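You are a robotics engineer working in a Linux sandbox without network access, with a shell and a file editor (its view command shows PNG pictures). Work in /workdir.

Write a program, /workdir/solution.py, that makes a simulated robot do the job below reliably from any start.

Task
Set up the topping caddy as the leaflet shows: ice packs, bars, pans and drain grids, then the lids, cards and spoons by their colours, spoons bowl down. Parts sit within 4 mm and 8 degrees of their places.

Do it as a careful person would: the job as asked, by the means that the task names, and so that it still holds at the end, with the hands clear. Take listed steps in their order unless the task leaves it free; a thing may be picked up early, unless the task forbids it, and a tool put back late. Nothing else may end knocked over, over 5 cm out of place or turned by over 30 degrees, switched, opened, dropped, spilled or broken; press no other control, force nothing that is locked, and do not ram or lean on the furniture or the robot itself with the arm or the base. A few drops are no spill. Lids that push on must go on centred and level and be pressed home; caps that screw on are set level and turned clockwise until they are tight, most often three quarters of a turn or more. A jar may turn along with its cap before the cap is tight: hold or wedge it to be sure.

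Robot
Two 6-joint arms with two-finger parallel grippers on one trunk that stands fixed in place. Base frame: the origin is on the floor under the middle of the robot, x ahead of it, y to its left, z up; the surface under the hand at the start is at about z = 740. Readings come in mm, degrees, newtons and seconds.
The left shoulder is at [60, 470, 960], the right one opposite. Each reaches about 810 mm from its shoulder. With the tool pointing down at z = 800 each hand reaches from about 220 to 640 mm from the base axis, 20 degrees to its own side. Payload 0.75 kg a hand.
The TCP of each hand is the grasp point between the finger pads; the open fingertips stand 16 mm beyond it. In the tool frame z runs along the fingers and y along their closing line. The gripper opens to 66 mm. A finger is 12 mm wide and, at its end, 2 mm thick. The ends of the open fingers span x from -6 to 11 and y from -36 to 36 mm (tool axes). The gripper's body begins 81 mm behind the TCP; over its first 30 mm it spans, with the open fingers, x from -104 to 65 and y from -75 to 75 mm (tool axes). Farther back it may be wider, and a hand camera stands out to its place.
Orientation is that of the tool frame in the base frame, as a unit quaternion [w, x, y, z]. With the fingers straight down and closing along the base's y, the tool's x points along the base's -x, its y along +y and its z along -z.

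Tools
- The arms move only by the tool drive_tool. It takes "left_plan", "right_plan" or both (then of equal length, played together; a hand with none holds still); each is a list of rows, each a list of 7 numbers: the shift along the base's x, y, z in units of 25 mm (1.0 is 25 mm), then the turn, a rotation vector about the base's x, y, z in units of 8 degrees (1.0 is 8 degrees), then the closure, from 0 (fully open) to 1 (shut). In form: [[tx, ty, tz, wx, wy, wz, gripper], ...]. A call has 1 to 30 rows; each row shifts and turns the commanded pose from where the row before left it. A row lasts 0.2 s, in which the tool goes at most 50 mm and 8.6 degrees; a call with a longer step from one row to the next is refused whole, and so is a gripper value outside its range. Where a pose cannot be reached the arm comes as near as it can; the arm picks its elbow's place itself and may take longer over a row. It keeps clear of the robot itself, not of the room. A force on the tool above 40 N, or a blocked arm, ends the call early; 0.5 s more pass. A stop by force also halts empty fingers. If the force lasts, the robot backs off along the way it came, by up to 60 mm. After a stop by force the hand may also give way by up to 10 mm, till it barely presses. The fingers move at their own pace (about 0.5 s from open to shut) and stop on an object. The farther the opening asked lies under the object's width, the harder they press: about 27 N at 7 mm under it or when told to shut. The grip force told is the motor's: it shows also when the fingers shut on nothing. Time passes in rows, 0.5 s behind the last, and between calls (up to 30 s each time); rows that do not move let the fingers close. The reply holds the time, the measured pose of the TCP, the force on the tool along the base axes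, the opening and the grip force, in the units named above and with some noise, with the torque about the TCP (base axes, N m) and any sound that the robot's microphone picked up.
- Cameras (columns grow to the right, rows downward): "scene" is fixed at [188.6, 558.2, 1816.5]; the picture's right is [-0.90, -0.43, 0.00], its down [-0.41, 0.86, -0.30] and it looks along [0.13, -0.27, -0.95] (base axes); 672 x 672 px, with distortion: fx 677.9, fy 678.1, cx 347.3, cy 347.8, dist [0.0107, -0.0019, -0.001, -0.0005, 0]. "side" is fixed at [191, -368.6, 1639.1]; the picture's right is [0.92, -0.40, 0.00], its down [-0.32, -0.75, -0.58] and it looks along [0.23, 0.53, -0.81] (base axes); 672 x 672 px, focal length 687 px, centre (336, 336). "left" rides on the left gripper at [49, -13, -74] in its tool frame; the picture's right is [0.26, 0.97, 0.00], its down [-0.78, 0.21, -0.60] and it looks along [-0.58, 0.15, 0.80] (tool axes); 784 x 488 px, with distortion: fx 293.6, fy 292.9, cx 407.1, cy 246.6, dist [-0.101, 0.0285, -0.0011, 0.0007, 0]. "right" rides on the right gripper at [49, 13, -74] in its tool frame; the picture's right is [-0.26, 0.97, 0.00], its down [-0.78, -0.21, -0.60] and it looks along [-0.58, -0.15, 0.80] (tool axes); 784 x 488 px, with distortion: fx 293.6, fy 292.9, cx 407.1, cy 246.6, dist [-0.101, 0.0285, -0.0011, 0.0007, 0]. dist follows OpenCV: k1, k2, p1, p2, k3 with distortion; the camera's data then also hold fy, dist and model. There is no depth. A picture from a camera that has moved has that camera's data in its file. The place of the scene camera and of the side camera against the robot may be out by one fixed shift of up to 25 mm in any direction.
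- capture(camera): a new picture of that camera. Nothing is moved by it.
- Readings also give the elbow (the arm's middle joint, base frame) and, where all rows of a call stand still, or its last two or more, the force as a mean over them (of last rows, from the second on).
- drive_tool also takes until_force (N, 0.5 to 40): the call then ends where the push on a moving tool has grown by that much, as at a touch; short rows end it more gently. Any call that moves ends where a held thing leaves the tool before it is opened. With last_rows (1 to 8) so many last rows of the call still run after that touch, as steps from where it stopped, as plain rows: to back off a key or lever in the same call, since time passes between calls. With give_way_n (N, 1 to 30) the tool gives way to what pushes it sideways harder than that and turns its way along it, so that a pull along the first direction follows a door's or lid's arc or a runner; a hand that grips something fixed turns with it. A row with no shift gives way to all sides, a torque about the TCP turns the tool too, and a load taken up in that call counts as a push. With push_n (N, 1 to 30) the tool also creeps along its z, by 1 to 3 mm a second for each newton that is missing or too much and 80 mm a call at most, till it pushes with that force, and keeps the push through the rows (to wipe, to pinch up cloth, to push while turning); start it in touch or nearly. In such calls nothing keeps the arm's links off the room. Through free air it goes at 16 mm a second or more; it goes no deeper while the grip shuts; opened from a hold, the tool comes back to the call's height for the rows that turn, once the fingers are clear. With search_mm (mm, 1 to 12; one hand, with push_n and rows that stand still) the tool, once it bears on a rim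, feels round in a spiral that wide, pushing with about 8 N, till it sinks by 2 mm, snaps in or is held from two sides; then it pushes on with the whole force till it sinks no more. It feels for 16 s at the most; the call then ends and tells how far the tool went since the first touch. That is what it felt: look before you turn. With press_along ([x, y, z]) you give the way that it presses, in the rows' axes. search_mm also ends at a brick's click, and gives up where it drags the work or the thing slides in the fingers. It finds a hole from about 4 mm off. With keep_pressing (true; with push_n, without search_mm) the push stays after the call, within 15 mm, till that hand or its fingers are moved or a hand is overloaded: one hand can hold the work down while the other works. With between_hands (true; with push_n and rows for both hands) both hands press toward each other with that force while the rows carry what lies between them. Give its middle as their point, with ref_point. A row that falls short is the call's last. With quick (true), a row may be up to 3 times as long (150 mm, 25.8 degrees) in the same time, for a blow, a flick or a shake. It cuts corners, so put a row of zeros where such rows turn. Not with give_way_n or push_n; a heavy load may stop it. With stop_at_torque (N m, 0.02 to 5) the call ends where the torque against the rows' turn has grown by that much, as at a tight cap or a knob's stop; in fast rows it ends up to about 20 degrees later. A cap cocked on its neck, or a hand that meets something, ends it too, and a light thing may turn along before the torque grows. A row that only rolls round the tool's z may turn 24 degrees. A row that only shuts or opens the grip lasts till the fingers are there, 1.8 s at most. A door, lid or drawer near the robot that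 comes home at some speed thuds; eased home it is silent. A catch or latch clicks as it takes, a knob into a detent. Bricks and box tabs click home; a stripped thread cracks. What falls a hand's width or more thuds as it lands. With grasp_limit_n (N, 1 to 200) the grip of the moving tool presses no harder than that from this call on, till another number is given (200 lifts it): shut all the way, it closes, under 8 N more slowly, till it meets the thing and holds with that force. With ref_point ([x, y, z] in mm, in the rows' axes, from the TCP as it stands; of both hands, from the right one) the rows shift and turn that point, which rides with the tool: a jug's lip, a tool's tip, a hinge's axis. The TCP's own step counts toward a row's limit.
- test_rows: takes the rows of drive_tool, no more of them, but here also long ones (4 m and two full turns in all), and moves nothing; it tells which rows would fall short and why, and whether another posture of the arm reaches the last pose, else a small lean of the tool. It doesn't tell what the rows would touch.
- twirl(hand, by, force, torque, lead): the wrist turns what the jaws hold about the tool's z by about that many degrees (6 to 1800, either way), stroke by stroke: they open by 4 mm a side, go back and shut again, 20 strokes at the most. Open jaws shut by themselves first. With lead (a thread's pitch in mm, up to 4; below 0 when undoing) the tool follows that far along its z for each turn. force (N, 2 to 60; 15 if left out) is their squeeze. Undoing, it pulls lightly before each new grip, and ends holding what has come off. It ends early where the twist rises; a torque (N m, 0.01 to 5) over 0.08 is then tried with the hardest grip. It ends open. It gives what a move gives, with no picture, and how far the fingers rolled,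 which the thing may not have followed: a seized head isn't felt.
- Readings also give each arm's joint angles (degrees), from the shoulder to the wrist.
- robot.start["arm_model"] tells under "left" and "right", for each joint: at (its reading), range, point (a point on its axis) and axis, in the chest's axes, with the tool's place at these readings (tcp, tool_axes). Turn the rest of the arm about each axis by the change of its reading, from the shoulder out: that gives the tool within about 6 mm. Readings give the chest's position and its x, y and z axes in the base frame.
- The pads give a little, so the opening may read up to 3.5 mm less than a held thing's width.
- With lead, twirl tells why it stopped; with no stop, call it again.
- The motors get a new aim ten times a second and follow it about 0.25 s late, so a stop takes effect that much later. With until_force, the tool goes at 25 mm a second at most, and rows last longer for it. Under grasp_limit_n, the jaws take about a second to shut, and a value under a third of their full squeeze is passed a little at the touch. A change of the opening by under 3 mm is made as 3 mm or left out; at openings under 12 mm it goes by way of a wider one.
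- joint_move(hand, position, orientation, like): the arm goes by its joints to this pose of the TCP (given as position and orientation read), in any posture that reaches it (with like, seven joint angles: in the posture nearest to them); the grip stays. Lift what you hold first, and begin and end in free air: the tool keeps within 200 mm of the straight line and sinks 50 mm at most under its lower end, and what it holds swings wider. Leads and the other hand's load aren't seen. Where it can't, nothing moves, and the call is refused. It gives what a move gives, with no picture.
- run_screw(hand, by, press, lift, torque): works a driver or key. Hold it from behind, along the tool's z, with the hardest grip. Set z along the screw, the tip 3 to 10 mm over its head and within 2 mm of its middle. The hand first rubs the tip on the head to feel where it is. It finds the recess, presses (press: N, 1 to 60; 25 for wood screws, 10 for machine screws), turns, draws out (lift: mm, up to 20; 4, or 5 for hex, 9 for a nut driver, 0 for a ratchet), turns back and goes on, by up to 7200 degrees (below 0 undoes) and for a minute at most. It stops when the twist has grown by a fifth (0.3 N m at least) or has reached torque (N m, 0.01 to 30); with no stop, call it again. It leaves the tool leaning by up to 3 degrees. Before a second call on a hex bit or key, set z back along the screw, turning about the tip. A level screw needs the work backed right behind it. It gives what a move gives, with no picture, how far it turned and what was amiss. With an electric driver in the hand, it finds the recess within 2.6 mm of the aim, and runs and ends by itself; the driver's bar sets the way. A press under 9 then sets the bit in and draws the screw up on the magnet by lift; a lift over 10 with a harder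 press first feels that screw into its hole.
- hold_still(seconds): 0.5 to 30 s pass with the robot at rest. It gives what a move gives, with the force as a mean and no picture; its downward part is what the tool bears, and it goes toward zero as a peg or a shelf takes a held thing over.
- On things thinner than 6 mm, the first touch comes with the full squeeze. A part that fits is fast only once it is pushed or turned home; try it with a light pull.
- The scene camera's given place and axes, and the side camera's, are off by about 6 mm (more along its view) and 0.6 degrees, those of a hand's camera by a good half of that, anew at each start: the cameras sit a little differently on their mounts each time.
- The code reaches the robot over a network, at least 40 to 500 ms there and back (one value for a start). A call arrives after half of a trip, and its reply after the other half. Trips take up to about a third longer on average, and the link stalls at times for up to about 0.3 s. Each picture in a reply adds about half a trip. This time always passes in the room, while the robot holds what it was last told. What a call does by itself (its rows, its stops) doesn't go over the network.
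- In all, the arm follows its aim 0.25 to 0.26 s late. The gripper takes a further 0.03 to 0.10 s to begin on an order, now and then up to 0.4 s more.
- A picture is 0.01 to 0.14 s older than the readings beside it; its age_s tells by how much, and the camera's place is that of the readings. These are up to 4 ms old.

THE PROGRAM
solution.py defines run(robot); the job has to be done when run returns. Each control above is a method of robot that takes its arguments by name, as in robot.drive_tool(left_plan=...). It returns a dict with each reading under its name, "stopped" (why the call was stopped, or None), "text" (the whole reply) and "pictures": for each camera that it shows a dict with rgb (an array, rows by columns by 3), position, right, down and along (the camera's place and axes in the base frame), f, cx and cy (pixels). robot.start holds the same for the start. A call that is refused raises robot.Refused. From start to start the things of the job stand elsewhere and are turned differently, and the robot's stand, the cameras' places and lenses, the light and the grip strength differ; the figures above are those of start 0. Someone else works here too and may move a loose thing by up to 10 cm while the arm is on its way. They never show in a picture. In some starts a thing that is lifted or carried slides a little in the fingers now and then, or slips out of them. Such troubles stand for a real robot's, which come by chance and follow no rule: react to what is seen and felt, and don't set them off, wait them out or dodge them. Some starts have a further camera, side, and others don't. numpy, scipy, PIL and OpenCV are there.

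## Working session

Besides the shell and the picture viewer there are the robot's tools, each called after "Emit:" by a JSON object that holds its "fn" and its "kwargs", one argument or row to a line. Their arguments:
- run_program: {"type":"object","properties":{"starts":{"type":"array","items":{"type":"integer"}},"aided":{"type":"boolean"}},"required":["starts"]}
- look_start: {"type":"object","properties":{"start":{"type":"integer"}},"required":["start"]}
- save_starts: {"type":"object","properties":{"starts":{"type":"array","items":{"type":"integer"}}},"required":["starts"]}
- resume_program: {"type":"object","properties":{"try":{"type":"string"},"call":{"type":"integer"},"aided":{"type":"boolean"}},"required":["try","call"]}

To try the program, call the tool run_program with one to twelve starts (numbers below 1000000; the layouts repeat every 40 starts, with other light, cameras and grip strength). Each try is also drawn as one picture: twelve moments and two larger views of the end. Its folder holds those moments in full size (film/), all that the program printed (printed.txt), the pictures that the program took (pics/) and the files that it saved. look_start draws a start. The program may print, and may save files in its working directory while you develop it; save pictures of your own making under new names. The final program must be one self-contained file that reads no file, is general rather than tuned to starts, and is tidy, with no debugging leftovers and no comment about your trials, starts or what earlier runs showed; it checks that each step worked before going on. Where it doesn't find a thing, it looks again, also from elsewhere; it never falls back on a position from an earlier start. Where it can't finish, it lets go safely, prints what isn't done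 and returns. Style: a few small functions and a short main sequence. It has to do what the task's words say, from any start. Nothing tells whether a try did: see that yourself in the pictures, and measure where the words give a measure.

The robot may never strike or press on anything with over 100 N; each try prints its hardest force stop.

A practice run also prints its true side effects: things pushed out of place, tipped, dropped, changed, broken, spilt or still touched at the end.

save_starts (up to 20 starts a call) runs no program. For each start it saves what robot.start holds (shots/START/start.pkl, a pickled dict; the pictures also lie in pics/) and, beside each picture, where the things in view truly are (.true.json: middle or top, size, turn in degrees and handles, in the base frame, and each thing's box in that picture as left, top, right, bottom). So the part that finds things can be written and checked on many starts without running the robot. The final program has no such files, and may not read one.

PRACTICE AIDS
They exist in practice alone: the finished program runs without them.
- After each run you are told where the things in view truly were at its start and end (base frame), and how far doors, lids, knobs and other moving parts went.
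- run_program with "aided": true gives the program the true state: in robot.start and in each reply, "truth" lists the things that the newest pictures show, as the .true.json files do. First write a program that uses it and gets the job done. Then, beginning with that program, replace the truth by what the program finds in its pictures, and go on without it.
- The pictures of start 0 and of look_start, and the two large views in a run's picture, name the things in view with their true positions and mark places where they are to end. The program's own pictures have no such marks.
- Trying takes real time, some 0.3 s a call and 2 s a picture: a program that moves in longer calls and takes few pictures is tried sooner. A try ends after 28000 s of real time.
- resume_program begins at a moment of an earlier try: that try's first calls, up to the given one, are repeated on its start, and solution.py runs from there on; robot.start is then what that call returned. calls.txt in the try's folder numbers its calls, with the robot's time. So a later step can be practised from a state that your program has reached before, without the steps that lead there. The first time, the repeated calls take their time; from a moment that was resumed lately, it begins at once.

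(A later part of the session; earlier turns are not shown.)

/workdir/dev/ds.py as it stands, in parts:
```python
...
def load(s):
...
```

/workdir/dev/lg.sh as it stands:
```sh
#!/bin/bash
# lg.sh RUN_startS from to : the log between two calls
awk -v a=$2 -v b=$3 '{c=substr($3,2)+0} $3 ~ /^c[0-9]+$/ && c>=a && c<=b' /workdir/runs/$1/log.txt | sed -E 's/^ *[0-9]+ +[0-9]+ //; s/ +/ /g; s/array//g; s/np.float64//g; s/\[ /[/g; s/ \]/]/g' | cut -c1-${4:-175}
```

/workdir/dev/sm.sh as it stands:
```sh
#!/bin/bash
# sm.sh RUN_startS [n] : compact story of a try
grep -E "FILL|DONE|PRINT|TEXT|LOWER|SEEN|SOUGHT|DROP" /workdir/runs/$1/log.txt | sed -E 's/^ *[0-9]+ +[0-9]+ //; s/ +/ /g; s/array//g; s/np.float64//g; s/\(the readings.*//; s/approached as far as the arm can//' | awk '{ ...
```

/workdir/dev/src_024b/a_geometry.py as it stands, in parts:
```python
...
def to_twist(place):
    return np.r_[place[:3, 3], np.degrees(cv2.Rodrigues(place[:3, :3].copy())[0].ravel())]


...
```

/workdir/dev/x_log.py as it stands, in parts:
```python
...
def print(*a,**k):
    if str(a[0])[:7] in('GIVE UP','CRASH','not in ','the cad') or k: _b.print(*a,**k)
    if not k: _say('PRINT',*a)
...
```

```bash
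cd /workdir; for s in 0 5 19; do echo == $s; dev/sm.sh 025_start$s 300 | grep -E "DROP|SEEN|PRINT" | cut -c1-200 | head -40; done
```

```text
== 0
c51 DROP way (1.2, 3)
c98 SEEN yellow spoon [-0.2 -0.3 -0.1 2.2 -0.6 -0.8] true (([ 2.2, 0.7, -0.1]), 'yaw', 0.0, 'tilt', 5)
c98 DROP way (3, -0.5)
c127 SEEN yellow spoon [1. 0.3 3.7 5.7 2.3 0.4] true (([ 0.1, -2.3, -0.1]), 'yaw', 1.0, 'tilt', 1)
c127 DROP way (0, 0)
c156 SEEN yellow spoon [ 3.5 0.6 3.1 6.4 2.2 -1.8] true (([ 4.6, -2.7, -0.1]), 'yaw', 1.0, 'tilt', 2)
c156 DROP way (2.2, -5)
c185 SEEN yellow spoon [ 0.5 -5. 6. 11. -1. -2.1] true (([ 3.3, -7.5, 0.9]), 'yaw', 1.0, 'tilt', 5)
c185 DROP way (1.2, 3)
c232 SEEN green spoon [ 1.4 -0. 1.6 -0.8 -0.3 -1.7] true (([ 2.9, 0.4, -1.1]), 'yaw', -1.0, 'tilt', 7)
c232 DROP way (3, -0.5)
c261 SEEN green spoon [ 1.9 -0.8 3.4 5.2 2.6 0.8] true (([ 2.1, -3.1, -0.1]), 'yaw', 1.0, 'tilt', 1)
c261 DROP way (0, 0)
c290 SEEN green spoon [-1.6 -0.2 2.7 7.6 1.7 -0.9] true (([ 1.2, -3.5, -0.1]), 'yaw', 0.0, 'tilt', 1)
c290 DROP way (2.2, -5)
c319 SEEN green spoon [-8.6 0.4 7.9 10.9 1.8 10.7] true (([-7.1, -6.9, -0.1]), 'yaw', 0.0, 'tilt', 11)
c320 PRINT not in place: blue ice pack, blue ice pack, bar, bar, pan, pan, pan, drain grid, drain grid, drain grid, yellow lid, green lid, red lid, yellow card, green car
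== 5
c51 DROP way (1.2, 3)
c97 SEEN yellow spoon [-0.8 0.6 1.1 2.4 -0.1 -0.7] true (([-0.8, 0. , -0.1]), 'yaw', 1.0, 'tilt', 4)
c97 DROP way (3, -0.5)
c127 SEEN yellow spoon [ 0.4 -0.2 2.5 4.2 -0.2 -1.3] true (([ 0.1, -1. , -0.1]), 'yaw', 0.0, 'tilt', 2)
c127 DROP way (0, 0)
c156 SEEN yellow spoon [-1. 0.4 5.2 6.3 -5.6 -1.5] true (([-1.1, -2.9, 0.9]), 'yaw', 1.0, 'tilt', 0)
c156 DROP way (2.2, -5)
c185 SEEN yellow spoon [ -1.7 0.7 8.9 11. -13.7 -3. ] true (([-1.4, -6.9, 0.9]), 'yaw', 2.0, 'tilt', 4)
c185 DROP way (1.2, 3)
c234 SEEN green spoon [-0.5 -0.5 0.5 1.1 -0.7 -0.9] true (([-1.5, 0.5, -0.1]), 'yaw', 2.0, 'tilt', 6)
c234 DROP way (3, -0.5)
c263 SEEN green spoon [ 0.7 0. 4.3 5. -10.6 -1.1] true (([ 0.3, -1.7, -0.1]), 'yaw', 1.0, 'tilt', 1)
c263 DROP way (0, 0)
c302 SEEN green spoon [ 1. -0.7 0.2 -0.1 -0.8 -2.3] true (([-0.4, 1.4, -1.1]), 'yaw', 0.0, 'tilt', 7)
c302 DROP way (2.2, -5)
c331 SEEN green spoon [ -0.6 -4.2 8.5 11.4 -20.8 -2. ] true (([-2.1, -6.5, 0.9]), 'yaw', 1.0, 'tilt', 5)
c332 PRINT not in place: blue ice pack, blue ice pack, bar, bar, pan, pan, pan, drain grid, drain grid, drain grid, yellow lid, green lid, red lid, yellow card, green car
== 19
c51 DROP way (3, -0.5)
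c95 SEEN yellow spoon [-0.7 -0.6 0.5 0. 0.4 -0.2] true (([-0.3, 1. , -0.1]), 'yaw', 0.0, 'tilt', 7)
c95 DROP way (0, 0)
c124 SEEN yellow spoon [ 0.6 -0.3 1.2 -0.4 -0.1 1.2] true (([-0.3, 1. , -0.1]), 'yaw', -1.0, 'tilt', 7)
c124 DROP way (2.2, -5)
c157 SEEN yellow spoon [ 7.4 -1.8 8.4 10.7 4.9 -12.8] true (([ 7.6, -6.3, -1.1]), 'yaw', 0.0, 'tilt', 13)
c157 DROP way (1.2, 3)
c187 SEEN yellow spoon [ 0. -0.3 1. -0.4 0.2 1.1] true (([-1.3, 1.2, -0.1]), 'yaw', 0.0, 'tilt', 7)
c187 DROP way (3, -0.5)
c232 SEEN green spoon [-0.8 -0.3 4.1 5.6 0.9 -0.6] true (([-0.8, -1.8, -0.1]), 'yaw', 0.0, 'tilt', 1)
c232 DROP way (0, 0)
c261 SEEN green spoon [ 4.3 -0.2 -0.9 1.5 -4.9 3.9] true (([-0.4, 1.2, -0.1]), 'yaw', 0.0, 'tilt', 7)
c261 DROP way (2.2, -5)
c290 SEEN green spoon [-7.8 -2. 7.7 12.1 -5.9 9.6] true (([-7.7, -6.8, -0.1]), 'yaw', 0.0, 'tilt', 11)
c290 DROP way (1.2, 3)
c319 SEEN green spoon [-0.6 -0.3 0.1 0.1 0.3 -0.9] true (([-0.4, 1.2, -0.1]), 'yaw', 0.0, 'tilt', 7)
c320 PRINT not in place: blue ice pack, blue ice pack, bar, bar, pan, pan, pan, drain grid, drain grid, drain grid, yellow lid, green lid, red lid, yellow card, green car
```

```bash
cd /workdir; cat > dev/t.py <<'E'
import pickle,sys,re,numpy as np
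for s,rng in ((0,(120,145)),(0,(255,280)),(5,(120,145)),(19,(225,250))):
    F,T=pickle.load(open(f'/workdir/runs/025_start{s}/fits.pkl','rb'))
    tm={}
    for l in open(f'/workdir/runs/025_start{s}/log.txt'):
        m=re.match(r' *(\d+) +(\d+) c(\d+)',l)
        if m: tm[int(m[3])]=int(m[2])
    for c in sorted(T):
        if rng[0]<=c<=rng[1]:
            print(s,c,tm.get(c),[(t['name'][:6],t['centre'],t['yaw'],t['tilt']) for t in T[c] if 'spoon' in t['name'] and t['centre'][2]>800])
print([t for t in T[c] if 'spoon' in t['name']][0])
E
python dev/t.py
```

```text
0 121 284 [('yellow', [377.0, 354.0, 814.0], -21.0, 1)]
0 125 290 [('yellow', [377.0, 354.0, 814.0], -21.0, 1)]
0 127 294 [('yellow', [377.0, 354.0, 814.0], -21.0, 1)]
0 129 None [('yellow', [377.0, 354.0, 814.0], -21.0, 1)]
0 131 302 [('yellow', [377.0, 354.0, 814.0], -21.0, 1)]
0 138 314 [('yellow', [378.0, 354.0, 844.0], -22.0, 2)]
0 140 316 [('yellow', [377.0, 352.0, 894.0], -21.0, 2)]
0 255 530 [('yellow', [379.0, 348.0, 815.0], -21.0, 5), ('green ', [449.0, 324.0, 814.0], -21.0, 1)]
0 259 536 [('yellow', [379.0, 348.0, 815.0], -21.0, 5), ('green ', [449.0, 324.0, 814.0], -21.0, 1)]
0 261 541 [('yellow', [379.0, 348.0, 815.0], -21.0, 5), ('green ', [449.0, 324.0, 814.0], -21.0, 1)]
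0 263 None [('yellow', [379.0, 348.0, 815.0], -21.0, 5), ('green ', [449.0, 324.0, 814.0], -21.0, 1)]
0 265 548 [('yellow', [379.0, 348.0, 815.0], -21.0, 5), ('green ', [449.0, 324.0, 814.0], -21.0, 1)]
0 272 560 [('yellow', [379.0, 348.0, 815.0], -21.0, 5), ('green ', [449.0, 323.0, 846.0], -20.0, 2)]
0 274 563 [('yellow', [379.0, 348.0, 815.0], -21.0, 5), ('green ', [447.0, 324.0, 895.0], -22.0, 0)]
5 121 317 [('yellow', [584.0, 308.0, 814.0], -85.0, 2)]
5 125 325 [('yellow', [585.0, 308.0, 814.0], -85.0, 2)]
5 127 330 [('yellow', [585.0, 308.0, 814.0], -85.0, 2)]
5 129 None [('yellow', [585.0, 308.0, 814.0], -85.0, 2)]
5 131 338 [('yellow', [585.0, 308.0, 814.0], -85.0, 2)]
5 138 353 [('yellow', [585.0, 310.0, 842.0], -85.0, 3)]
5 140 356 [('yellow', [580.0, 307.0, 894.0], -85.0, 3)]
19 226 556 [('yellow', [477.0, 78.0, 814.0], 99.0, 7), ('green ', [469.0, 154.0, 815.0], 98.0, 1)]
19 230 564 [('yellow', [477.0, 78.0, 814.0], 99.0, 7), ('green ', [468.0, 154.0, 814.0], 99.0, 1)]
19 232 570 [('yellow', [477.0, 78.0, 814.0], 99.0, 7), ('green ', [468.0, 154.0, 814.0], 99.0, 1)]
19 234 None [('yellow', [477.0, 78.0, 814.0], 99.0, 7), ('green ', [468.0, 154.0, 814.0], 99.0, 1)]
19 236 579 [('yellow', [477.0, 78.0, 814.0], 99.0, 7), ('green ', [468.0, 154.0, 814.0], 99.0, 1)]
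19 243 594 [('yellow', [477.0, 78.0, 814.0], 99.0, 7), ('green ', [472.0, 154.0, 844.0], 99.0, 1)]
19 245 597 [('yellow', [477.0, 78.0, 814.0], 99.0, 7), ('green ', [467.0, 153.0, 895.0], 99.0, 1)]
{'name': 'yellow topping spoon', 'centre': [477.0, 78.0, 814.0], 'size': [24.0, 9.0, 125.0], 'yaw': 99.0, 'tilt': 7, 'foot_top_z': [751.0, 876.0]}
```

View /workdir/start0/pics/000_side.png

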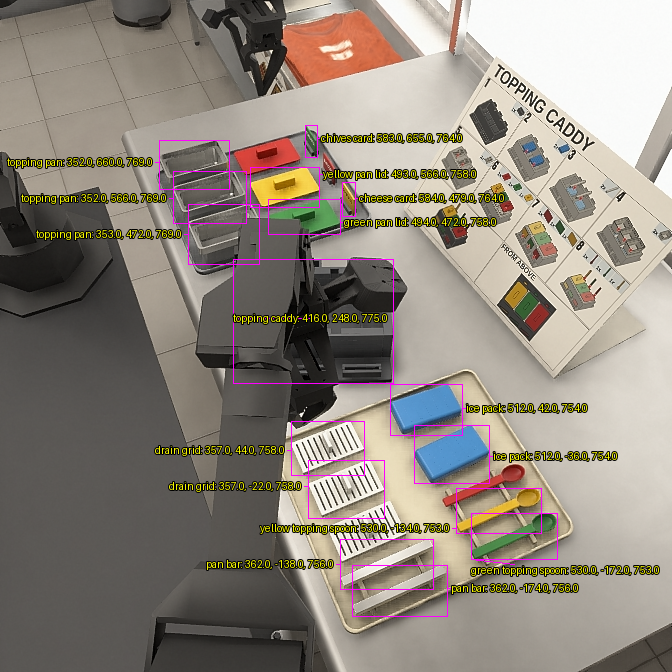

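```bash
cd /workdir; dev/sm.sh 025_start8 70
```

```text
c51 FILL blue ice pack -50
c70 -> ('LOWER', 'blue ice pack', np.False_, (3.7), 'true', None)
c82 PRINT the blue ice pack is not where it was
c95 -> ('SOUGHT', 'blue ice pack', None, 'true', [([429.0, 16.0, 750.0], 15.0, 0)])
c132 -> ('SOUGHT', 'blue ice pack', None, 'true', [([610.0, -174.0, 754.0], -89.0, 0)])
c145 -> ('SOUGHT', 'blue ice pack', None, 'true', [([429.0, 16.0, 750.0], 15.0, 0)])
c145 PRINT GIVE UP the blue ice pack is not to be found
c145 FILL blue ice pack 50
c163 -> ('LOWER', 'blue ice pack', False, (23.3), 'true', None)
c175 PRINT the blue ice pack is not where it was
c188 -> ('SOUGHT', 'blue ice pack', None, 'true', [([437.0, 18.0, 770.0], -16.0, 0)])
c238 PRINT GIVE UP the blue ice pack is not to be found
c238 FILL bar -38
c251 DROP bar [425.2 -19.1 839.8]
c251 PRINT the bar was let fall
c268 -> ('SOUGHT', 'bar', (([449., -56., 757.]), ([-0.1, 0.1, 1. ])), 'true', [([449.0, -56.0, 758.0], -92.0, 87)])
c277 PRINT the bar is not where it was
c295 -> ('SOUGHT', 'bar', (([449., -56., 757.]), ([ 0.1, -0.1, 1. ])), 'true', [([449.0, -56.0, 758.0], -92.0, 87)])
c304 PRINT the bar is not where it was
c322 -> ('SOUGHT', 'bar', (([449., -56., 757.]), ([-0.1, 0.1, 1. ])), 'true', [([449.0, -56.0, 758.0], -92.0, 87)])
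c331 PRINT the bar is not where it was
c349 -> ('SOUGHT', 'bar', (([450., -57., 757.]), ([ 0.2, -0.1, 1. ])), 'true', [([449.0, -56.0, 758.0], -92.0, 87)])
c358 PRINT the bar is not where it was
c376 -> ('SOUGHT', 'bar', (([449., -56., 757.]), ([ 0.1, -0.1, 1. ])), 'true', [([449.0, -56.0, 758.0], -92.0, 87)])
c385 PRINT the bar is not where it was
c403 -> ('SOUGHT', 'bar', (([450., -56., 757.]), ([ 0.1, -0.1, 1. ])), 'true', [([449.0, -56.0, 758.0], -92.0, 87)])
c412 PRINT the bar is not where it was
c430 -> ('SOUGHT', 'bar', (([449., -56., 757.]), ([-0.1, 0.1, 1. ])), 'true', [([449.0, -56.0, 758.0], -92.0, 87)])
c439 PRINT the bar is not where it was
c457 -> ('SOUGHT', 'bar', (([450., -56., 757.]), ([ 0.1, -0.1, 1. ])), 'true', [([449.0, -56.0, 758.0], -92.0, 87)])
c466 PRINT the bar is not where it was
c484 -> ('SOUGHT', 'bar', (([449., -56., 757.]), ([-0.1, 0.1, 1. ])), 'true', [([449.0, -56.0, 758.0], -92.0, 87)])
c493 PRINT the bar is not where it was
c511 -> ('SOUGHT', 'bar', (([449., -56., 757.]), ([-0.1, 0.1, 1. ])), 'true', [([449.0, -56.0, 758.0], -92.0, 87)])
c520 PRINT the bar is not where it was
c538 -> ('SOUGHT', 'bar', (([450., -57., 757.]), ([-0.2, 0.1, 1. ])), 'true', [([449.0, -56.0, 758.0], -92.0, 87)])
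c548 PRINT the bar is not where it was
c566 -> ('SOUGHT', 'bar', (([449., -56., 758.]), ([-0.1, 0.1, 1. ])), 'true', [([449.0, -56.0, 758.0], -92.0, 87)])
c575 PRINT the bar is not where it was
c593 -> ('SOUGHT', 'bar', (([449., -56., 758.]), ([ 0.1, -0.1, 1. ])), 'true', [([449.0, -56.0, 758.0], -92.0, 87)])
c602 PRINT the bar is not where it was
c620 -> ('SOUGHT', 'bar', (([449., -56., 757.]), ([-0.1, 0.1, 1. ])), 'true', [([449.0, -56.0, 758.0], -92.0, 87)])
c629 PRINT the bar is not where it was
c629 PRINT GIVE UP the bar does not get into its place
c629 FILL bar 38
c642 DROP bar [445.8 -26.6 837.4]
c642 PRINT the bar was let fall
c659 -> ('SOUGHT', 'bar', (([449., -56., 757.]), ([-0.1, 0.1, 1. ])), 'true', [([449.0, -56.0, 758.0], -92.0, 87)])
c668 PRINT the bar is not where it was
c686 -> ('SOUGHT', 'bar', (([ 493., -126., 755.]), ([ 0.1, -0.1, 1. ])), 'true', [([492.0, -127.0, 756.0], 84.0, 97)])
c706 PRINT the right arm did not get through: stopped in row 5 (right hand): the force on the tool passed its limit at 47 N 
c711 PRINT the right arm did not get through: stopped in row 3 (right hand): the force on the tool passed its limit at 44 N 
c716 PRINT the right arm did not get through: stopped in row 4 (right hand): the force on the tool passed its limit at 47 N 
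c722 -> ('LOWER', 'bar', False, (20.1), 'true', None)
c723 TEXT right hand out of reach, : row 1 (row 1: the arm is stretched; short by 0.0 mm and 3.0 degrees)
c723 PRINT the right arm did not get through: out of reach
c724 PRINT the right arm is held up
c732 PRINT the bar is not where it was
c735 PRINT the right arm is held up
c753 -> ('SOUGHT', 'bar', (([442., -10., 766.]), ([ 0., -0., 1.])), 'true', [([442.0, -11.0, 766.0], 33.0, 90)])
c762 PRINT the bar is not where it was
c780 -> ('SOUGHT', 'bar', (([442., -10., 766.]), ([0., 0., 1.])), 'true', [([442.0, -11.0, 766.0], 33.0, 90)])
c789 PRINT the bar is not where it was
c807 -> ('SOUGHT', 'bar', (([442., -10., 766.]), ([-0., 0., 1.])), 'true', [([442.0, -11.0, 766.0], 33.0, 90)])
c817 PRINT the bar is not where it was
c836 -> ('SOUGHT', 'bar', (([442., -10., 766.]), ([-0., 0., 1.])), 'true', [([442.0, -11.0, 766.0], 33.0, 90)])
c845 PRINT the bar is not where it was
c863 -> ('SOUGHT', 'bar', (([442., -10., 766.]), ([-0., 0., 1.])), 'true', [([442.0, -11.0, 766.0], 33.0, 90)])
c872 PRINT the bar is not where it was
c890 -> ('SOUGHT', 'bar', (([442., -10., 766.]), ([-0., 0., 1.])), 'true', [([442.0, -11.0, 766.0], 33.0, 90)])
```

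```bash
cd /workdir; grep -A32 -m1 -E "^ *[0-9]+ +[0-9]+ c[0-9]+ +-> \[\(array" runs/025_start8/log.txt | cut -c1-200; dev/lg.sh 025_start8 51 96 200
```

```text
 138  143 c51   -> [(array([ 1.8, -1.4,  0. , -2. ,  1.3, -0.6]), array([ 3.8,  5.3, 11.4, -0. ,  0. ,  0. ])), (array([-0.7, -0.3,  0.3,  1.6, -0. ,  0.3]), array([1.4, 0.5, 0.2, 0. , 0.3, 0. ]))]
      caddy [589.8 119.3 740.    0.    0.  -88.9]
      yellow lid [594.3 430.  744.    0.    0.   90.1]
      green lid [595.  335.7 744.    0.    0.   90.1]
      red lid [594.1 524.2 744.    0.    0.   90.1]
      pan None
      pan None
      pan [450.4 515.  744.    0.    0.   89.8]
      tray [553.7 431.2 740.    0.    0.   90.8]
      yellow card [691.8 341.4 743.    1.5   0.5  90.7]
      green card None
      red card [687.4 428.1 741.6  -0.1  -0.2  89.7]
      blue ice pack [ 610.4 -174.6  744.     0.     0.    91.1]
      blue ice pack [612.7 -95.9 744.    0.    0.   85.3]
      drain grid [ 453.3 -221.6  744.     0.     0.    88.3]
      drain grid [457.1 -89.5 744.    0.    0.   88.4]
      drain grid [ 455.2 -155.5  744.     0.     0.    88.3]
      tray [ 547.5 -191.5  740.     0.     0.    88.2]
      yellow spoon [ 624.8 -273.   749.6    0.4   -0.    88.1]
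      green spoon [ 624.2 -311.4  749.4    0.5   -0.1   88.1]
      red spoon [ 625.7 -235.   749.9   -0.3    0.5   88.2]
      bar [ 457.1 -270.8  750.2    3.3   -4.4   88.1]
      bar [ 455.9 -309.   749.7   -3.8    4.    87.9]
      card holder [691.8 341.4 744.    0.    0.   90.7]
      card holder [687.4 428.1 744.    0.    0.   89.7]
      rails [ 547.5 -191.5  740.     0.     0.   -91.8]
 138  143 c51  FILL blue ice pack -50
 138  143 c51  plan 
 146  143 c51   -> ('PLAN', 'put down', 'right', np.float64(7.9), array([ 428.3,   13.5,  740. ,    0. ,    0. , -165. ]), 'hold', array([ -0. ,   9.2,  22.8, 110.4, 110.4, -29.6]))
 146  143 c51  pick 
 151  161 c52    R follow [ 598.8 -153.8  818.8] d 477 miss [-1.4 -0.4 -1. ] [-0.5  0.2  0.1] q [ 20  53  63  46  51 -41] gap 66.0 F [-6 -3  2]
 153  166 c54    R follow [576.1 -92.9 814.5] d 64 miss [-0.1  0.2 -0.4] [-0.2  0.5 -0.3] q [ 43  56  51 -28  55  59] gap 66.0 F [-2  0  1]
 154  166 c55    fit#150 blue ice pack pic [53, 55] sup 0.95 n 285 [-0.7 -0.4  0.5  0.3  0.6  0. ]
c51 R follow [335.7 -518.6 980.] d 431 miss [0.9 -0.7 0.3] [-0.2 0.2 0.2] q [-9 -12 119 -2 73 0] gap 66.0 F [4 0 1]
c51 fit#107 blue ice pack pic [42] sup 1.00 n 65 [1.4 0.4 -0.5 0. -0.1 0.5]
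c51 fit#108 blue ice pack pic [46] sup 1.00 n 72 [-0.4 -0.1 -0.2 -0.1 0. 0.4]
c51 fit#109 blue ice pack pic [48] sup 1.00 n 95 [-0.1 -0.5 -1. 0.2 -0.3 0.3]
c51 fit#110 blue ice pack pic [50] sup 1.00 n 42 [1. -0.7 -0.9 0.2 0. -0.4]
c51 fit#111 blue ice pack pic [46] sup 1.00 n 139 [-0.1 -0.1 0.1 -0.5 -0. 0.]
c51 fit#112 blue ice pack pic [48] sup 1.00 n 96 [0. -0.1 -0.3 0.4 -0.1 -0.2]
c51 fit#113 drain grid pic [50] sup 0.90 n 165 [0.1 -0.2 -0. 0.5 -0.1 0.1]
c51 fit#114 drain grid pic [48] sup 1.00 n 29 [-0.1 -0.2 0.1 -0. -0.1 0.]
c51 fit#115 drain grid pic [40] sup 0.94 n 291 [0.1 0.1 -0.6 -0.1 -0. -0.]
c51 fit#116 drain grid pic [48] sup 1.00 n 18 [-0.2 -0.2 -0.4 0. -0. -0.1]
c51 fit#117 drain grid pic [40] sup 0.96 n 291 [0.6 0.1 -0.6 -0.2 -0. -0.]
c51 fit#118 drain grid pic [50] sup 0.88 n 263 [0.1 -0.2 -0.3 0.4 0.1 -0.1]
c51 fit#119 drain grid pic [48] sup 1.00 n 19 [-0.5 -0.2 -0.2 0. -0. 0.]
c51 fit#120 drain grid pic [40] sup 0.95 n 271 [0.2 0.1 -0.5 -0.1 -0.1 0.]
c51 fit#121 drain grid pic [50] sup 0.91 n 286 [0.1 -0.1 0.1 0.3 0.2 -0.]
c51 fit#122 tray pic [40, 42, 44, 46, 48, 50] sup 1.00 n 79 [2.2 -3.8 0.2 -0. 0. 0.]
c51 -> [(([1.8, -1.4, 0. , -2. , 1.3, -0.6]), ([3.8, 5.3, 11.4, -0. , 0. , 0.])), (([-0.7, -0.3, 0.3, 1.6, -0. , 0.3]), ([1.4, 0.5, 0.2, 0. , 0.3, 0.]))]
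c51 FILL blue ice pack -50
c51 plan 
c51 -> ('PLAN', 'put down', 'right', (7.9), ([428.3, 13.5, 740. , 0. , 0. , -165.]), 'hold', ([-0. , 9.2, 22.8, 110.4, 110.4, -29.6]))
c51 pick 
c52 R follow [598.8 -153.8 818.8] d 477 miss [-1.4 -0.4 -1.] [-0.5 0.2 0.1] q [20 53 63 46 51 -41] gap 66.0 F [-6 -3 2]
c54 R follow [576.1 -92.9 814.5] d 64 miss [-0.1 0.2 -0.4] [-0.2 0.5 -0.3] q [43 56 51 -28 55 59] gap 66.0 F [-2 0 1]
c55 fit#150 blue ice pack pic [53, 55] sup 0.95 n 285 [-0.7 -0.4 0.5 0.3 0.6 0.]
c55 fit#151 blue ice pack pic [53, 55] sup 0.95 n 285 [-0.7 -0.4 0.5 0.3 0.6 0.]
c55 fit#152 blue ice pack pic [53, 55] sup 0.95 n 285 [-0.7 -0.4 0.5 0.3 0.6 0.]
c55 fit#153 blue ice pack pic [55] sup 1.00 n 145 [-0. 0. -0. 0.1 -0.1 -0.]
c55 close_on 
c56 R settle [593.5 -94.4 785.1] d 34 miss [0. 1.2 0.3] [0. 0.4 -0.3] q [42 63 43 -27 56 57] gap 61.0 F [-7 -6 1]
c57 R go_on 5 miss [0.4 -0.8 0.2] [-0.2 0.4 0.1] q [41.8 63.8 42.3 -27.4 55.6 56.6] F [-5 -4 2]
c58 R go_on 4 miss [-0.7 -1.1 -0.3] [-0.3 0.4 -0.1] q [41.7 64.4 41.8 -27.5 55.5 56.7] F [-6 -4 2]
c59 R go_on 12 miss [1.3 -0.8 1.3] [-0. 0. -0.1] q [41.2 67.1 38.3 -27.3 55.7 56.] F [-6 -6 2]
c60 R grip 0 gap 49.2 force 27.9 moved [-0.5 0.4 0.1 0.1 0.2 -0.1]
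c61 R creep [605.7 -96.2 798.8] d 30 miss [-2.1 -2.4 -8.1] [-0.7 1.3 -0.2] q [41 66 36 -25 60 53] gap 49.2 F [2 1 -4]
c62 fit#154 blue ice pack pic [62] sup 0.88 n 138 [0.2 0.1 0.2 -0.3 -0.5 0.2]
c62 fit#155 blue ice pack pic [62] sup 0.87 n 138 [0.1 0.1 0.5 -0.3 -0.5 0.2]
c62 plan 
c62 -> ('PLAN', 'put down', 'right', (5.0), ([428.3, 13.5, 740. , 0. , 0. , -165.]), 'hold', ([-0.1, 7.6, 24.5, 110.7, 111. , -29.5]))
c62 put_down 
c63 R follow [430.3 6.1 791.5] d 203 miss [1.4 -2. -0.2] [-0.5 -0.4 -0.1] q [45 53 61 30 54 -78] gap 49.2 F [0 1 1]
c64 fit#156 blue ice pack pic [64] sup 0.83 n 138 [0.3 -0.1 -0. -0.4 -0.2 0.1]
c64 fit#157 blue ice pack pic [64] sup 0.86 n 138 [0.4 -0.2 -1.3 -0.5 0.6 -0.1]
c64 lower 
c65 R settle [431.4 2.9 777.] d 15 miss [-0.9 0.2 -0.4] [-0.5 -0.1 -0.1] q [44 55 62 31 53 -79] gap 49.2 F [-5 -4 1]
c66 R go_on 4 miss [0.4 -1. -0.7] [-0.4 -0. -0.1] q [44.5 55.2 61.5 31.3 52.5 -79.3] F [-4 -4 1]
c67 R go_on 3 miss [0.6 -0. -0.1] [-0.5 -0.1 -0.1] q [44.7 55.7 60.9 31.1 52.4 -79.] F [-3 -3 1]
c68 R go_on 6 miss [1.8 1.9 4.3] [0.1 -0.4 -0.4] q [44.7 55.9 61. 31.8 51.6 -79.5] F [1 -1 6]
c69 R go_on 3 miss [2. 1.7 5.] [0.3 -0.5 -0.4] q [44.7 56. 61.4 32.1 51. -79.9] F [2 0 8]
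c70 fit#158 blue ice pack pic [70] sup 0.80 n 138 [2.2 -0. 0.8 -0.7 1.4 -0.3]
c70 fit#159 blue ice pack pic [70] sup 0.81 n 140 [1.2 -0. 3.6 -0.1 0.4 -0.4]
c70 -> ('LOWER', 'blue ice pack', np.False_, (3.7), 'true', None)
c70 let_go 
c71 R grip 61 gap 61.2 force 0.0 moved [5.4 2.2 4.7 -0.7 0.4 0.]
c72 R creep [433.7 -0.9 785.7] d 25 miss [-0.4 0.5 0.6] [-0.4 -0.2 0.2] q [44 53 63 31 52 -80] gap 61.2 F [6 5 -3]
c73 R follow [437.5 -18. 816.] d 35 miss [-1.4 -0.2 0.2] [-0.4 -0.2 0.3] q [42 48 67 31 54 -80] gap 66.0 F [6 5 -2]
c73 plan 
c73 -> ('PLAN', 'seat', 'left', (1.5), ([588.8, 169.3, 752. , 0. , 0. , -88.9]), 'hold', ([-0. , -5.3, 23.3, -122. , 122. , 10.7]))
c74 R follow [335.7 -518.6 980.] d 536 miss [1.1 -0.1 1.7] [-0.2 0.2 -0.] q [-9 -12 118 -2 74 0] gap 66.0 F [4 0 0]
c74 pick 
c75 L follow [357.2 39.6 795.8] d 510 miss [-1.2 1. -3.8] [0.1 0.4 0.1] q [-73 40 109 105 42 -110] gap 66.0 F [-2 2 2]
c77 L follow [425.2 30.7 819.4] d 75 miss [-0.1 -0.4 0.7] [0.1 -0.1 0.1] q [-51 46 66 -3 58 28] gap 66.0 F [1 0 2]
c78 fit#160 blue ice pack pic [76, 78] sup 0.04 n 278 [-0. 1.8 -0.3 -0.6 0.2 -0.1]
c78 fit#161 blue ice pack pic [76, 78] sup 0.57 n 280 [-12.9 -5.8 -1.2 -1.2 -2.2 0.2]
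c78 fit#162 blue ice pack pic [76, 78] sup 0.13 n 286 [-0.6 -5.8 -0.8 -0.8 -0.8 0.6]
c79 L follow [452.7 56.9 826.8] d 40 miss [0.4 1.8 -0.8] [0.6 -0.1 0.2] q [-37 51 60 -31 70 86] gap 66.0 F [-1 0 1]
c80 fit#163 blue ice pack pic [76, 78, 80] sup 0.11 n 418 [-1.2 -0.1 -0.5 -0.6 0.7 0.3]
c80 fit#164 blue ice pack pic [76, 78, 80] sup 0.34 n 417 [-6. -0. -0.6 -0.4 0.7 -0.1]
c80 fit#165 blue ice pack pic [76, 78, 80] sup 0.34 n 415 [-5.5 0.6 -1.4 -0.1 0.7 -0.]
c81 L follow [436. 44. 835.6] d 24 miss [0.5 -0.5 1.4] [0.1 -0.5 0.2] q [-45 45 66 -16 62 75] gap 66.0 F [5 -5 -2]
c82 fit#166 blue ice pack pic [76, 78, 80, 82] sup 0.08 n 563 [-0.9 -0.4 -0.2 -0.8 0.7 0.2]
c82 fit#167 blue ice pack pic [76, 78, 80, 82] sup 0.51 n 590 [-11.7 -8.1 6.8 0.3 -2.6 0.1]
c82 fit#168 blue ice pack pic [76, 78, 80, 82] sup 0.26 n 561 [-5.7 0.3 -1.1 -0.3 0.6 -0.1]
c82 PRINT the blue ice pack is not where it was
c82 seek 
c83 L follow [435.6 43.6 940.] d 103 miss [0.9 -0.2 0.5] [-0. -0.6 0.1] q [-45 39 55 -14 77 70] gap 66.0 F [1 -1 -2]
c83 seek_about 
c84 L follow [329.4 6.3 925.3] d 114 miss [-0.8 -1.7 0.4] [-0.1 -0.1 -0.] q [-69 35 67 19 72 5] gap 66.0 F [2 -6 0]
c86 L follow [368.3 -8.8 923.] d 42 miss [0.1 -0.4 -0.3] [0.2 0.1 0.] q [-65 44 50 19 79 -33] gap 66.0 F [-3 7 -1]
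c88 L follow [414. 0. 925.3] d 47 miss [-0.8 -0.2 -1.1] [0.1 0. 0.3] q [-61 49 41 19 83 9] gap 66.0 F [-2 5 -1]
c90 L follow [460.3 82.8 929.8] d 96 miss [0.7 0.1 0.1] [0.2 -0.2 0.1] q [-40 39 57 -14 76 -9] gap 66.0 F [7 -6 1]
c92 L follow [428.3 94.6 925.8] d 35 miss [1.7 -0.2 0.8] [-0. -0.2 0.2] q [-41 32 71 -15 70 35] gap 66.0 F [5 -5 -1]
c94 L follow [379.4 83.7 929.8] d 51 miss [0.7 0.5 -0.5] [0.2 -0. 0.1] q [-46 27 78 -15 68 -5] gap 66.0 F [4 -4 1]
c95 likeliest 
c95 -> ('LIKELY', 'blue ice pack', [('0.15/172 gap 4', ([552., -119., 804.]), ([-0.7, 0.6, 0.4])), ('0.15/161 gap 6', ([552., -117., 807.]), ([-0.8, 0.6, 0.2]))])
c95 likeliest 
c95 -> ('LIKELY', 'blue ice pack', [('0.14/166 gap 5', ([551., -118., 805.]), ([-0.7, 0.6, 0.4])), ('0.17/164 gap 7', ([551., -115., 809.]), ([-0.8, 0.6, 0.2]))])
c95 -> ('SOUGHT', 'blue ice pack', None, 'true', [([429.0, 16.0, 750.0], 15.0, 0)])
c95 seek_about 
c96 L follow [263. -22.5 925.3] d 158 miss [-0.5 -0.8 0.4] [-0.1 0.3 0.1] q [-76 34 68 19 72 5] gap 66.0 F [-1 5 -1]
```

```bash
cd /workdir; dev/lg.sh 025_start8 0 38 150 | grep -v "follow" | head -70; for s in runs/02[345]_start*; do echo $s $(grep -m1 -E "\-> \[\(array" $s/log.txt | sed -E 's/.*-> //; s/array//g; s/ +/ /g' | cut -c1-170); done
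```

```text
c2 fit#0 fingers pic [2] sup 0.93 n 303 [-1.5 -1.2 -1.8 0.2 -0.2 -0.]
c4 fit#1 fingers pic [4] sup 0.89 n 302 [1.4 -2. -1.5 0.1 -0. -0.]
c4 survey 
c6 spot_caddy 
c6 -> 0.85
c8 spot_caddy 
c8 -> 0.84
c10 spot_caddy 
c10 -> 0.80
c13 spot_caddy 
c13 -> 0.86
c15 spot_caddy 
c15 -> 0.87
c18 spot_caddy 
c18 -> 0.83
c20 spot_caddy 
c20 -> 0.83
c22 spot_caddy 
c22 -> 0.81
c24 spot_caddy 
c24 -> 0.83
c38 fit#74 yellow lid pic [33] sup 1.00 n 44 [-0.1 3.7 0.5 -0. 0.3 0.1]
c38 fit#75 yellow lid pic [29] sup 1.00 n 110 [-0.7 2.3 1.9 -0.7 0.5 0.]
c38 fit#76 yellow lid pic [35] sup 1.00 n 123 [-0.1 -0.2 -0.1 -0.4 0.4 0.]
c38 fit#77 green lid pic [35] sup 0.98 n 66 [0.5 -2.1 -0.1 0.2 0.5 0.2]
c38 fit#78 green lid pic [27] sup 0.40 n 86 [1.7 0. 4. -0.1 0. 0.4]
c38 fit#79 green lid pic [29] sup 1.00 n 141 [-0.1 0.4 1.4 0.5 0.6 -0.1]
c38 fit#80 red lid pic [35] sup 1.00 n 127 [-0.2 -0.1 -0. 0.2 -0.1 -0.1]
c38 fit#81 red lid pic [37] sup 0.22 n 73 [-0.5 1.4 -2.3 0.4 0.2 0.1]
c38 fit#82 red lid pic [33] sup 1.00 n 117 [-0.1 4.6 0.4 0.2 0.3 0.2]
c38 fit#83 pan pic [27] sup 0.52 n 203 [-1.9 -0. 1.1 -1.4 -0.9 1.5]
c38 fit#84 pan pic [35] sup 0.56 n 68 [0.2 0.2 -0.3 0.5 0. 1.]
c38 fit#85 pan pic [37] sup 0.88 n 310 [-0.2 0.2 1. 0.1 0.2 -0.]
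c38 fit#86 tray pic [27, 29, 31, 33, 35, 37] sup 0.88 n 78 [4.6 -2.7 0. -0. -0. -1.6]
runs/023_start0 [(([ 1.5, -0.3, 0.1, -4.7, 1. , 3.9]), ([ 0.3, 0.4, 1.2, 0.2, -0. , 0. ])), (([-0. , -0. , 0.7, -1.4, 1.6, 0.8]), ([ 0.3, 1.2, -1.2, 0.2, 0.1, 0. ]))]
runs/023_start11 [(([-0.8, 0.2, -0.1, 3.2, -0.5, 0.7]), ([ 1.2, -0.5, 0.5, 0. , 0. , 0. ])), (([-0.6, -0.3, -0.3, 2.1, 0.2, -0.4]), ([-0. , -0.7, 1.1, -0.1, 0.1, -0. ]))]
runs/023_start12 [(([-0.4, 0.2, -0.5, -0.8, -1.6, 0.6]), ([1. , 0.7, 0.8, 0. , 0. , 0. ])), (([-1.1, -0. , 0.2, 0.5, 1.3, 2. ]), ([1.3, 0.5, 0.2, 0. , 0.1, 0. ]))]
runs/023_start2 [(([-0.8, 0. , -0.3, 1.3, -0.9, -4.8]), ([ 1.6, -0.2, 1.9, 0. , 0.2, -0. ])), (([-0.9, -0.2, -0.1, 1.2, 1. , -4.9]), ([ 0.9, -0.8, 0.9, -0. , 0.1, -0. ]))]
runs/023_start5 [(([ 0.9, -0.2, 0.2, -2.5, -0.6, 0.5]), ([ 0.5, 0.7, -0.1, 0. , 0. , 0. ])), (([-0.9, -0.1, -0.1, 2.1, 0.4, 1.1]), ([ 1.8, 0.2, 0.3, -0. , 0.2, 0. ]))]
runs/023_start6 [(([-1. , -0.2, -0. , 1.5, -0.3, -0.5]), ([-1.2, 0.7, -0.8, 0.1, -0.1, -0. ])), (([ 1.1, 0.3, -0.1, -3.8, 0.6, 0.5]), ([0.5, 1.2, 0.6, 0.2, 0.2, 0. ]))]
runs/024_start1
runs/024_start14
runs/024_start19 [(([ 1.4, -0. , -0.1, -3.1, 1.1, 1.3]), ([0.3, 0.5, 2. , 0. , 0.2, 0. ])), (([-0.3, -0.4, 0.7, 1.3, -1.1, -4.2]), ([ 0.7, 0.4, -0.5, -0. , 0.1, -0. ]))]
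runs/024_start2
runs/024_start20
runs/024_start27
runs/024_start28
runs/024_start31
runs/024_start4
runs/024_start7
runs/024_start8 [(([ 1. , -0.3, 0.4, -2.3, -0.4, -1.2]), ([ 1.2, 0.8, 0.9, -0. , -0. , -0. ])), (([-0.7, -0.3, 0.4, 1.6, -0. , 0.2]), ([1.6, 0.4, 0.1, 0. , 0.2, 0. ]))]
runs/024_start9 [(([ 1.1, -0.2, -0.2, -4.2, -0.9, 0.7]), ([-0.2, -0.2, 1.6, 0.1, 0.1, 0. ])), (([-0.9, -0.1, 0.3, 0.5, 0.7, -2. ]), ([ 1.1, 0.6, 1.5, 0.1, 0.2, -0. ]))]
runs/025_start0 [(([ 1.5, -0.3, 0.1, -4.7, 1. , 3.8]), ([0.4, 0.4, 1.5, 0.1, 0. , 0. ])), (([-0.1, -0.1, 0.8, -1.4, 1.5, 0.7]), ([ 0.3, 1.2, -1.1, 0.2, 0.1, 0. ]))]
runs/025_start1 [(([-0.6, 0.3, -0.4, 1.1, 1.8, -0. ]), ([ 1.5, -0.9, 1.6, 0. , 0.2, 0. ])), (([ 0.7, 0.2, 0.2, -2.4, 1.5, -4.9]), ([ 1.7, 0.3, -0.5, 0.4, 0. , -0. ]))]
runs/025_start19 [(([ 1.4, -0. , -0.1, -3. , 1.1, 1.3]), ([0.6, 0.3, 1.8, 0. , 0.2, 0. ])), (([-0.3, -0.4, 0.7, 1.3, -1.1, -4.2]), ([ 0.6, 0.3, -0.4, -0. , 0. , -0. ]))]
runs/025_start2 [(([-0.8, 0. , -0.3, 1.3, -0.9, -4.7]), ([ 1.6, -0.1, 2.3, 0. , 0.2, -0. ])), (([-0.9, -0.2, -0.1, 1.1, 1. , -4.9]), ([ 0.7, -0.7, 0.9, 0. , 0.2, -0. ]))]
runs/025_start5 [(([ 0.9, -0.2, 0.2, -2.5, -0.6, 0.5]), ([ 0.4, 0.6, -0.3, 0. , 0.1, 0. ])), (([-1. , -0.2, 0.1, 2.1, 0.3, 1.1]), ([ 1.9, 0.2, 0.7, -0. , 0.2, 0. ]))]
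runs/025_start6 [(([-1. , -0.2, 0. , 1.6, -0.3, -0.4]), ([-1.3, 0.8, -0.6, 0.1, -0.1, -0. ])), (([ 1.1, 0.3, -0.2, -3.8, 0.6, 0.6]), ([0.5, 1.3, 0.5, 0.2, 0.1, 0. ]))]
runs/025_start7 [(([ 0.8, -0. , -0.2, -2.7, 0.9, 1.8]), ([1.8, 0.7, 2.5, 0. , 0.1, 0. ])), (([ 0.4, 0.2, 0. , -2.1, 1. , -1.3]), ([ 1.8, 1.6, 0.5, 0.1, 0.2, -0. ]))]
runs/025_start8 [(([ 1.8, -1.4, 0. , -2. , 1.3, -0.6]), ([ 3.8, 5.3, 11.4, -0. , 0. , 0. ])), (([-0.7, -0.3, 0.3, 1.6, -0. , 0.3]), ([1.4, 0.5, 0.2, 0. , 0.3, 0. ]))]
```

```bash
cd /workdir; cat dev/lib.py; cat > dev/t.py <<'E'
import pickle,sys,numpy as np
sys.path.insert(0,'/workdir/dev')
from lib import *
F,T=pickle.load(open(f'/workdir/runs/025_start8/fits.pkl','rb'))
np.set_printoptions(suppress=True,precision=1,linewidth=200)
for i,f in enumerate(F[:60]):
    if f['shape']=='caddy' and f['support']>0.6: print(i,f['views'][0][0]['call'],f['views'][0][0]['side'],'%.2f'%f['support'],f['count'],to_twist(f['place']),f['views'][0][0]['joints'])
print([t for t in T[6] if 'caddy' in t['name']])
E
python dev/t.py
```

```text
import glob,time,sys,pickle
import numpy as np, cv2
from common import truth,start,save,gam,sheet,plot
import types; _m=sys.modules[__name__]
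for _f in sorted(glob.glob(__import__('os').environ.get('SRC','/workdir/src')+'/[a-y]_*.py')): exec(compile(open(_f).read(),_f,'exec'))
np.set_printoptions(suppress=True,linewidth=200,precision=2)
def draw(view,items,others=(),sc=1,g=.7,mask=False,im=None):
    im=gam(view.data['rgb'][...,:3],g) if im is None else im
    if mask: im=im.copy(); im[view.clear==0]=im[view.clear==0]//2+np.uint8([0,60,0])
    if sc!=1: im=cv2.resize(im,None,fx=sc,fy=sc,interpolation=cv2.INTER_CUBIC)
    im=np.ascontiguousarray(im)
    for th,pl in items:
        P,px,n=visible_edges(th.shape,pl,view,[o for o in others if o is not th])
        if not len(P): continue
        w,k=view.edges_near(px,n,4,th.colour); ok=((abs(w)<1.3)&(k>0)).any(1)
        for q,o in zip(px,ok): cv2.circle(im,tuple(np.round((q+.5)*sc-.5).astype(int)),1,(255,0,255) if o else (0,255,255),-1)
    return im
def toolT(r,h):
    from scipy.spatial.transform import Rotation as Rot
    q=r[h+'_orientation']; return pose(r[h+'_position'],Rot.from_quat([*q[1:],q[0]]).as_matrix())
2 6 left 0.84 706 [524.6 105.  738.2   2.6   0.7 -90.6] [-37.7  16.8  84.3   0.4  69.2  -2.3]
4 6 left 0.85 698 [524.5 104.9 738.5   2.6   0.6 -90.6] [-37.7  16.8  84.3   0.4  69.2  -2.3]
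8 8 left 0.84 532 [515.4  92.9 739.9   0.    0.5 -89.8] [-47.9  38.2  64.4  19.5  70.6  47.1]
9 8 left 0.74 502 [515.9  92.1 739.2   0.1  -0.3  90.2] [-47.9  38.2  64.4  19.5  70.6  47.1]
14 10 left 0.80 413 [584.  107.9 740.8  -0.   -0.4 -90. ] [-29.8  44.2  57.2 -14.6  72.3 134.9]
15 10 left 0.64 330 [584.1 107.8 741.6   0.2  -0.4  89.9] [-29.8  44.2  57.2 -14.6  72.3 134.9]
16 10 left 0.79 413 [583.9 107.9 740.8  -0.   -0.4 -90. ] [-29.8  44.2  57.2 -14.6  72.3 134.9]
17 10 left 0.61 332 [584.  108.4 741.4  -0.1  -0.1  89.9] [-29.8  44.2  57.2 -14.6  72.3 134.9]
20 13 left 0.86 627 [608.1 125.1 734.6   0.    0.5 -88.3] [-32.   34.7  73.6 -18.5  55.  -42.5]
23 13 left 0.86 627 [608.  125.1 734.7   0.    0.5 -88.3] [-32.   34.7  73.6 -18.5  55.  -42.5]
26 15 left 0.86 587 [592.1 114.2 743.1   0.2  -2.2 -84.6] [ -38.1   33.4   71.5    0.3   57.7 -113.5]
27 15 left 0.69 531 [592.5 114.4 743.   -2.5  -0.4  95.2] [ -38.1   33.4   71.5    0.3   57.7 -113.5]
28 15 left 0.87 587 [592.1 114.2 743.1   0.2  -2.2 -84.6] [ -38.1   33.4   71.5    0.3   57.7 -113.5]
29 15 left 0.70 531 [592.5 114.4 743.1  -2.5  -0.5  95.3] [ -38.1   33.4   71.5    0.3   57.7 -113.5]
32 18 right 0.83 740 [592.8 122.3 741.    0.6  -1.9 -87.7] [49.2 35.1 62.3 -1.7 52.9  2.7]
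33 18 right 0.63 709 [593.1 122.5 740.7  -1.9  -0.6  92.4] [49.2 35.1 62.3 -1.7 52.9  2.7]
38 20 right 0.73 603 [590.9 121.4 746.8   0.   -2.1  94.1] [ 38.6  51.2  40.3  18.1  62.4 -52.6]
39 20 right 0.83 681 [590.3 121.1 746.9   1.6   0.3 -85.9] [ 38.6  51.2  40.3  18.1  62.4 -52.6]
40 20 right 0.63 611 [592.9 126.  744.6  -1.5  -3.   93.9] [ 38.6  51.2  40.3  18.1  62.4 -52.6]
41 20 right 0.83 681 [590.3 121.2 746.8   1.6   0.3 -85.9] [ 38.6  51.2  40.3  18.1  62.4 -52.6]
44 22 right 0.81 667 [596.7 112.8 739.5   0.   -0.3 -88. ] [52.9 51.  35.1 -4.7 64.3 46. ]
45 22 right 0.61 658 [596.9 112.7 739.3  -0.3   0.   91.9] [52.9 51.  35.1 -4.7 64.3 46. ]
50 24 right 0.83 677 [594.7 114.4 741.    0.2  -0.3 -89.1] [ 51.6  44.5  50.3  -4.1  45.8 124. ]
51 24 right 0.64 638 [593.5 114.7 742.3   0.3  -0.1  91. ] [ 51.6  44.5  50.3  -4.1  45.8 124. ]
52 24 right 0.64 648 [593.9 114.6 741.8   0.1  -0.1  91. ] [ 51.6  44.5  50.3  -4.1  45.8 124. ]
53 24 right 0.83 678 [594.7 114.4 741.1   0.2  -0.3 -89.1] [ 51.6  44.5  50.3  -4.1  45.8 124. ]
54 24 right 0.83 677 [594.6 114.4 741.2   0.2  -0.3 -89.1] [ 51.6  44.5  50.3  -4.1  45.8 124. ]
55 24 right 0.64 637 [593.3 114.7 742.5   0.3  -0.   91. ] [ 51.6  44.5  50.3  -4.1  45.8 124. ]
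[{'name': 'topping caddy', 'centre': [515.0, 102.0, 775.0], 'size': [244.0, 202.0, 70.0], 'yaw': -88.0, 'tilt': 0, 'foot_top_z': [740.0, 810.0]}]
```

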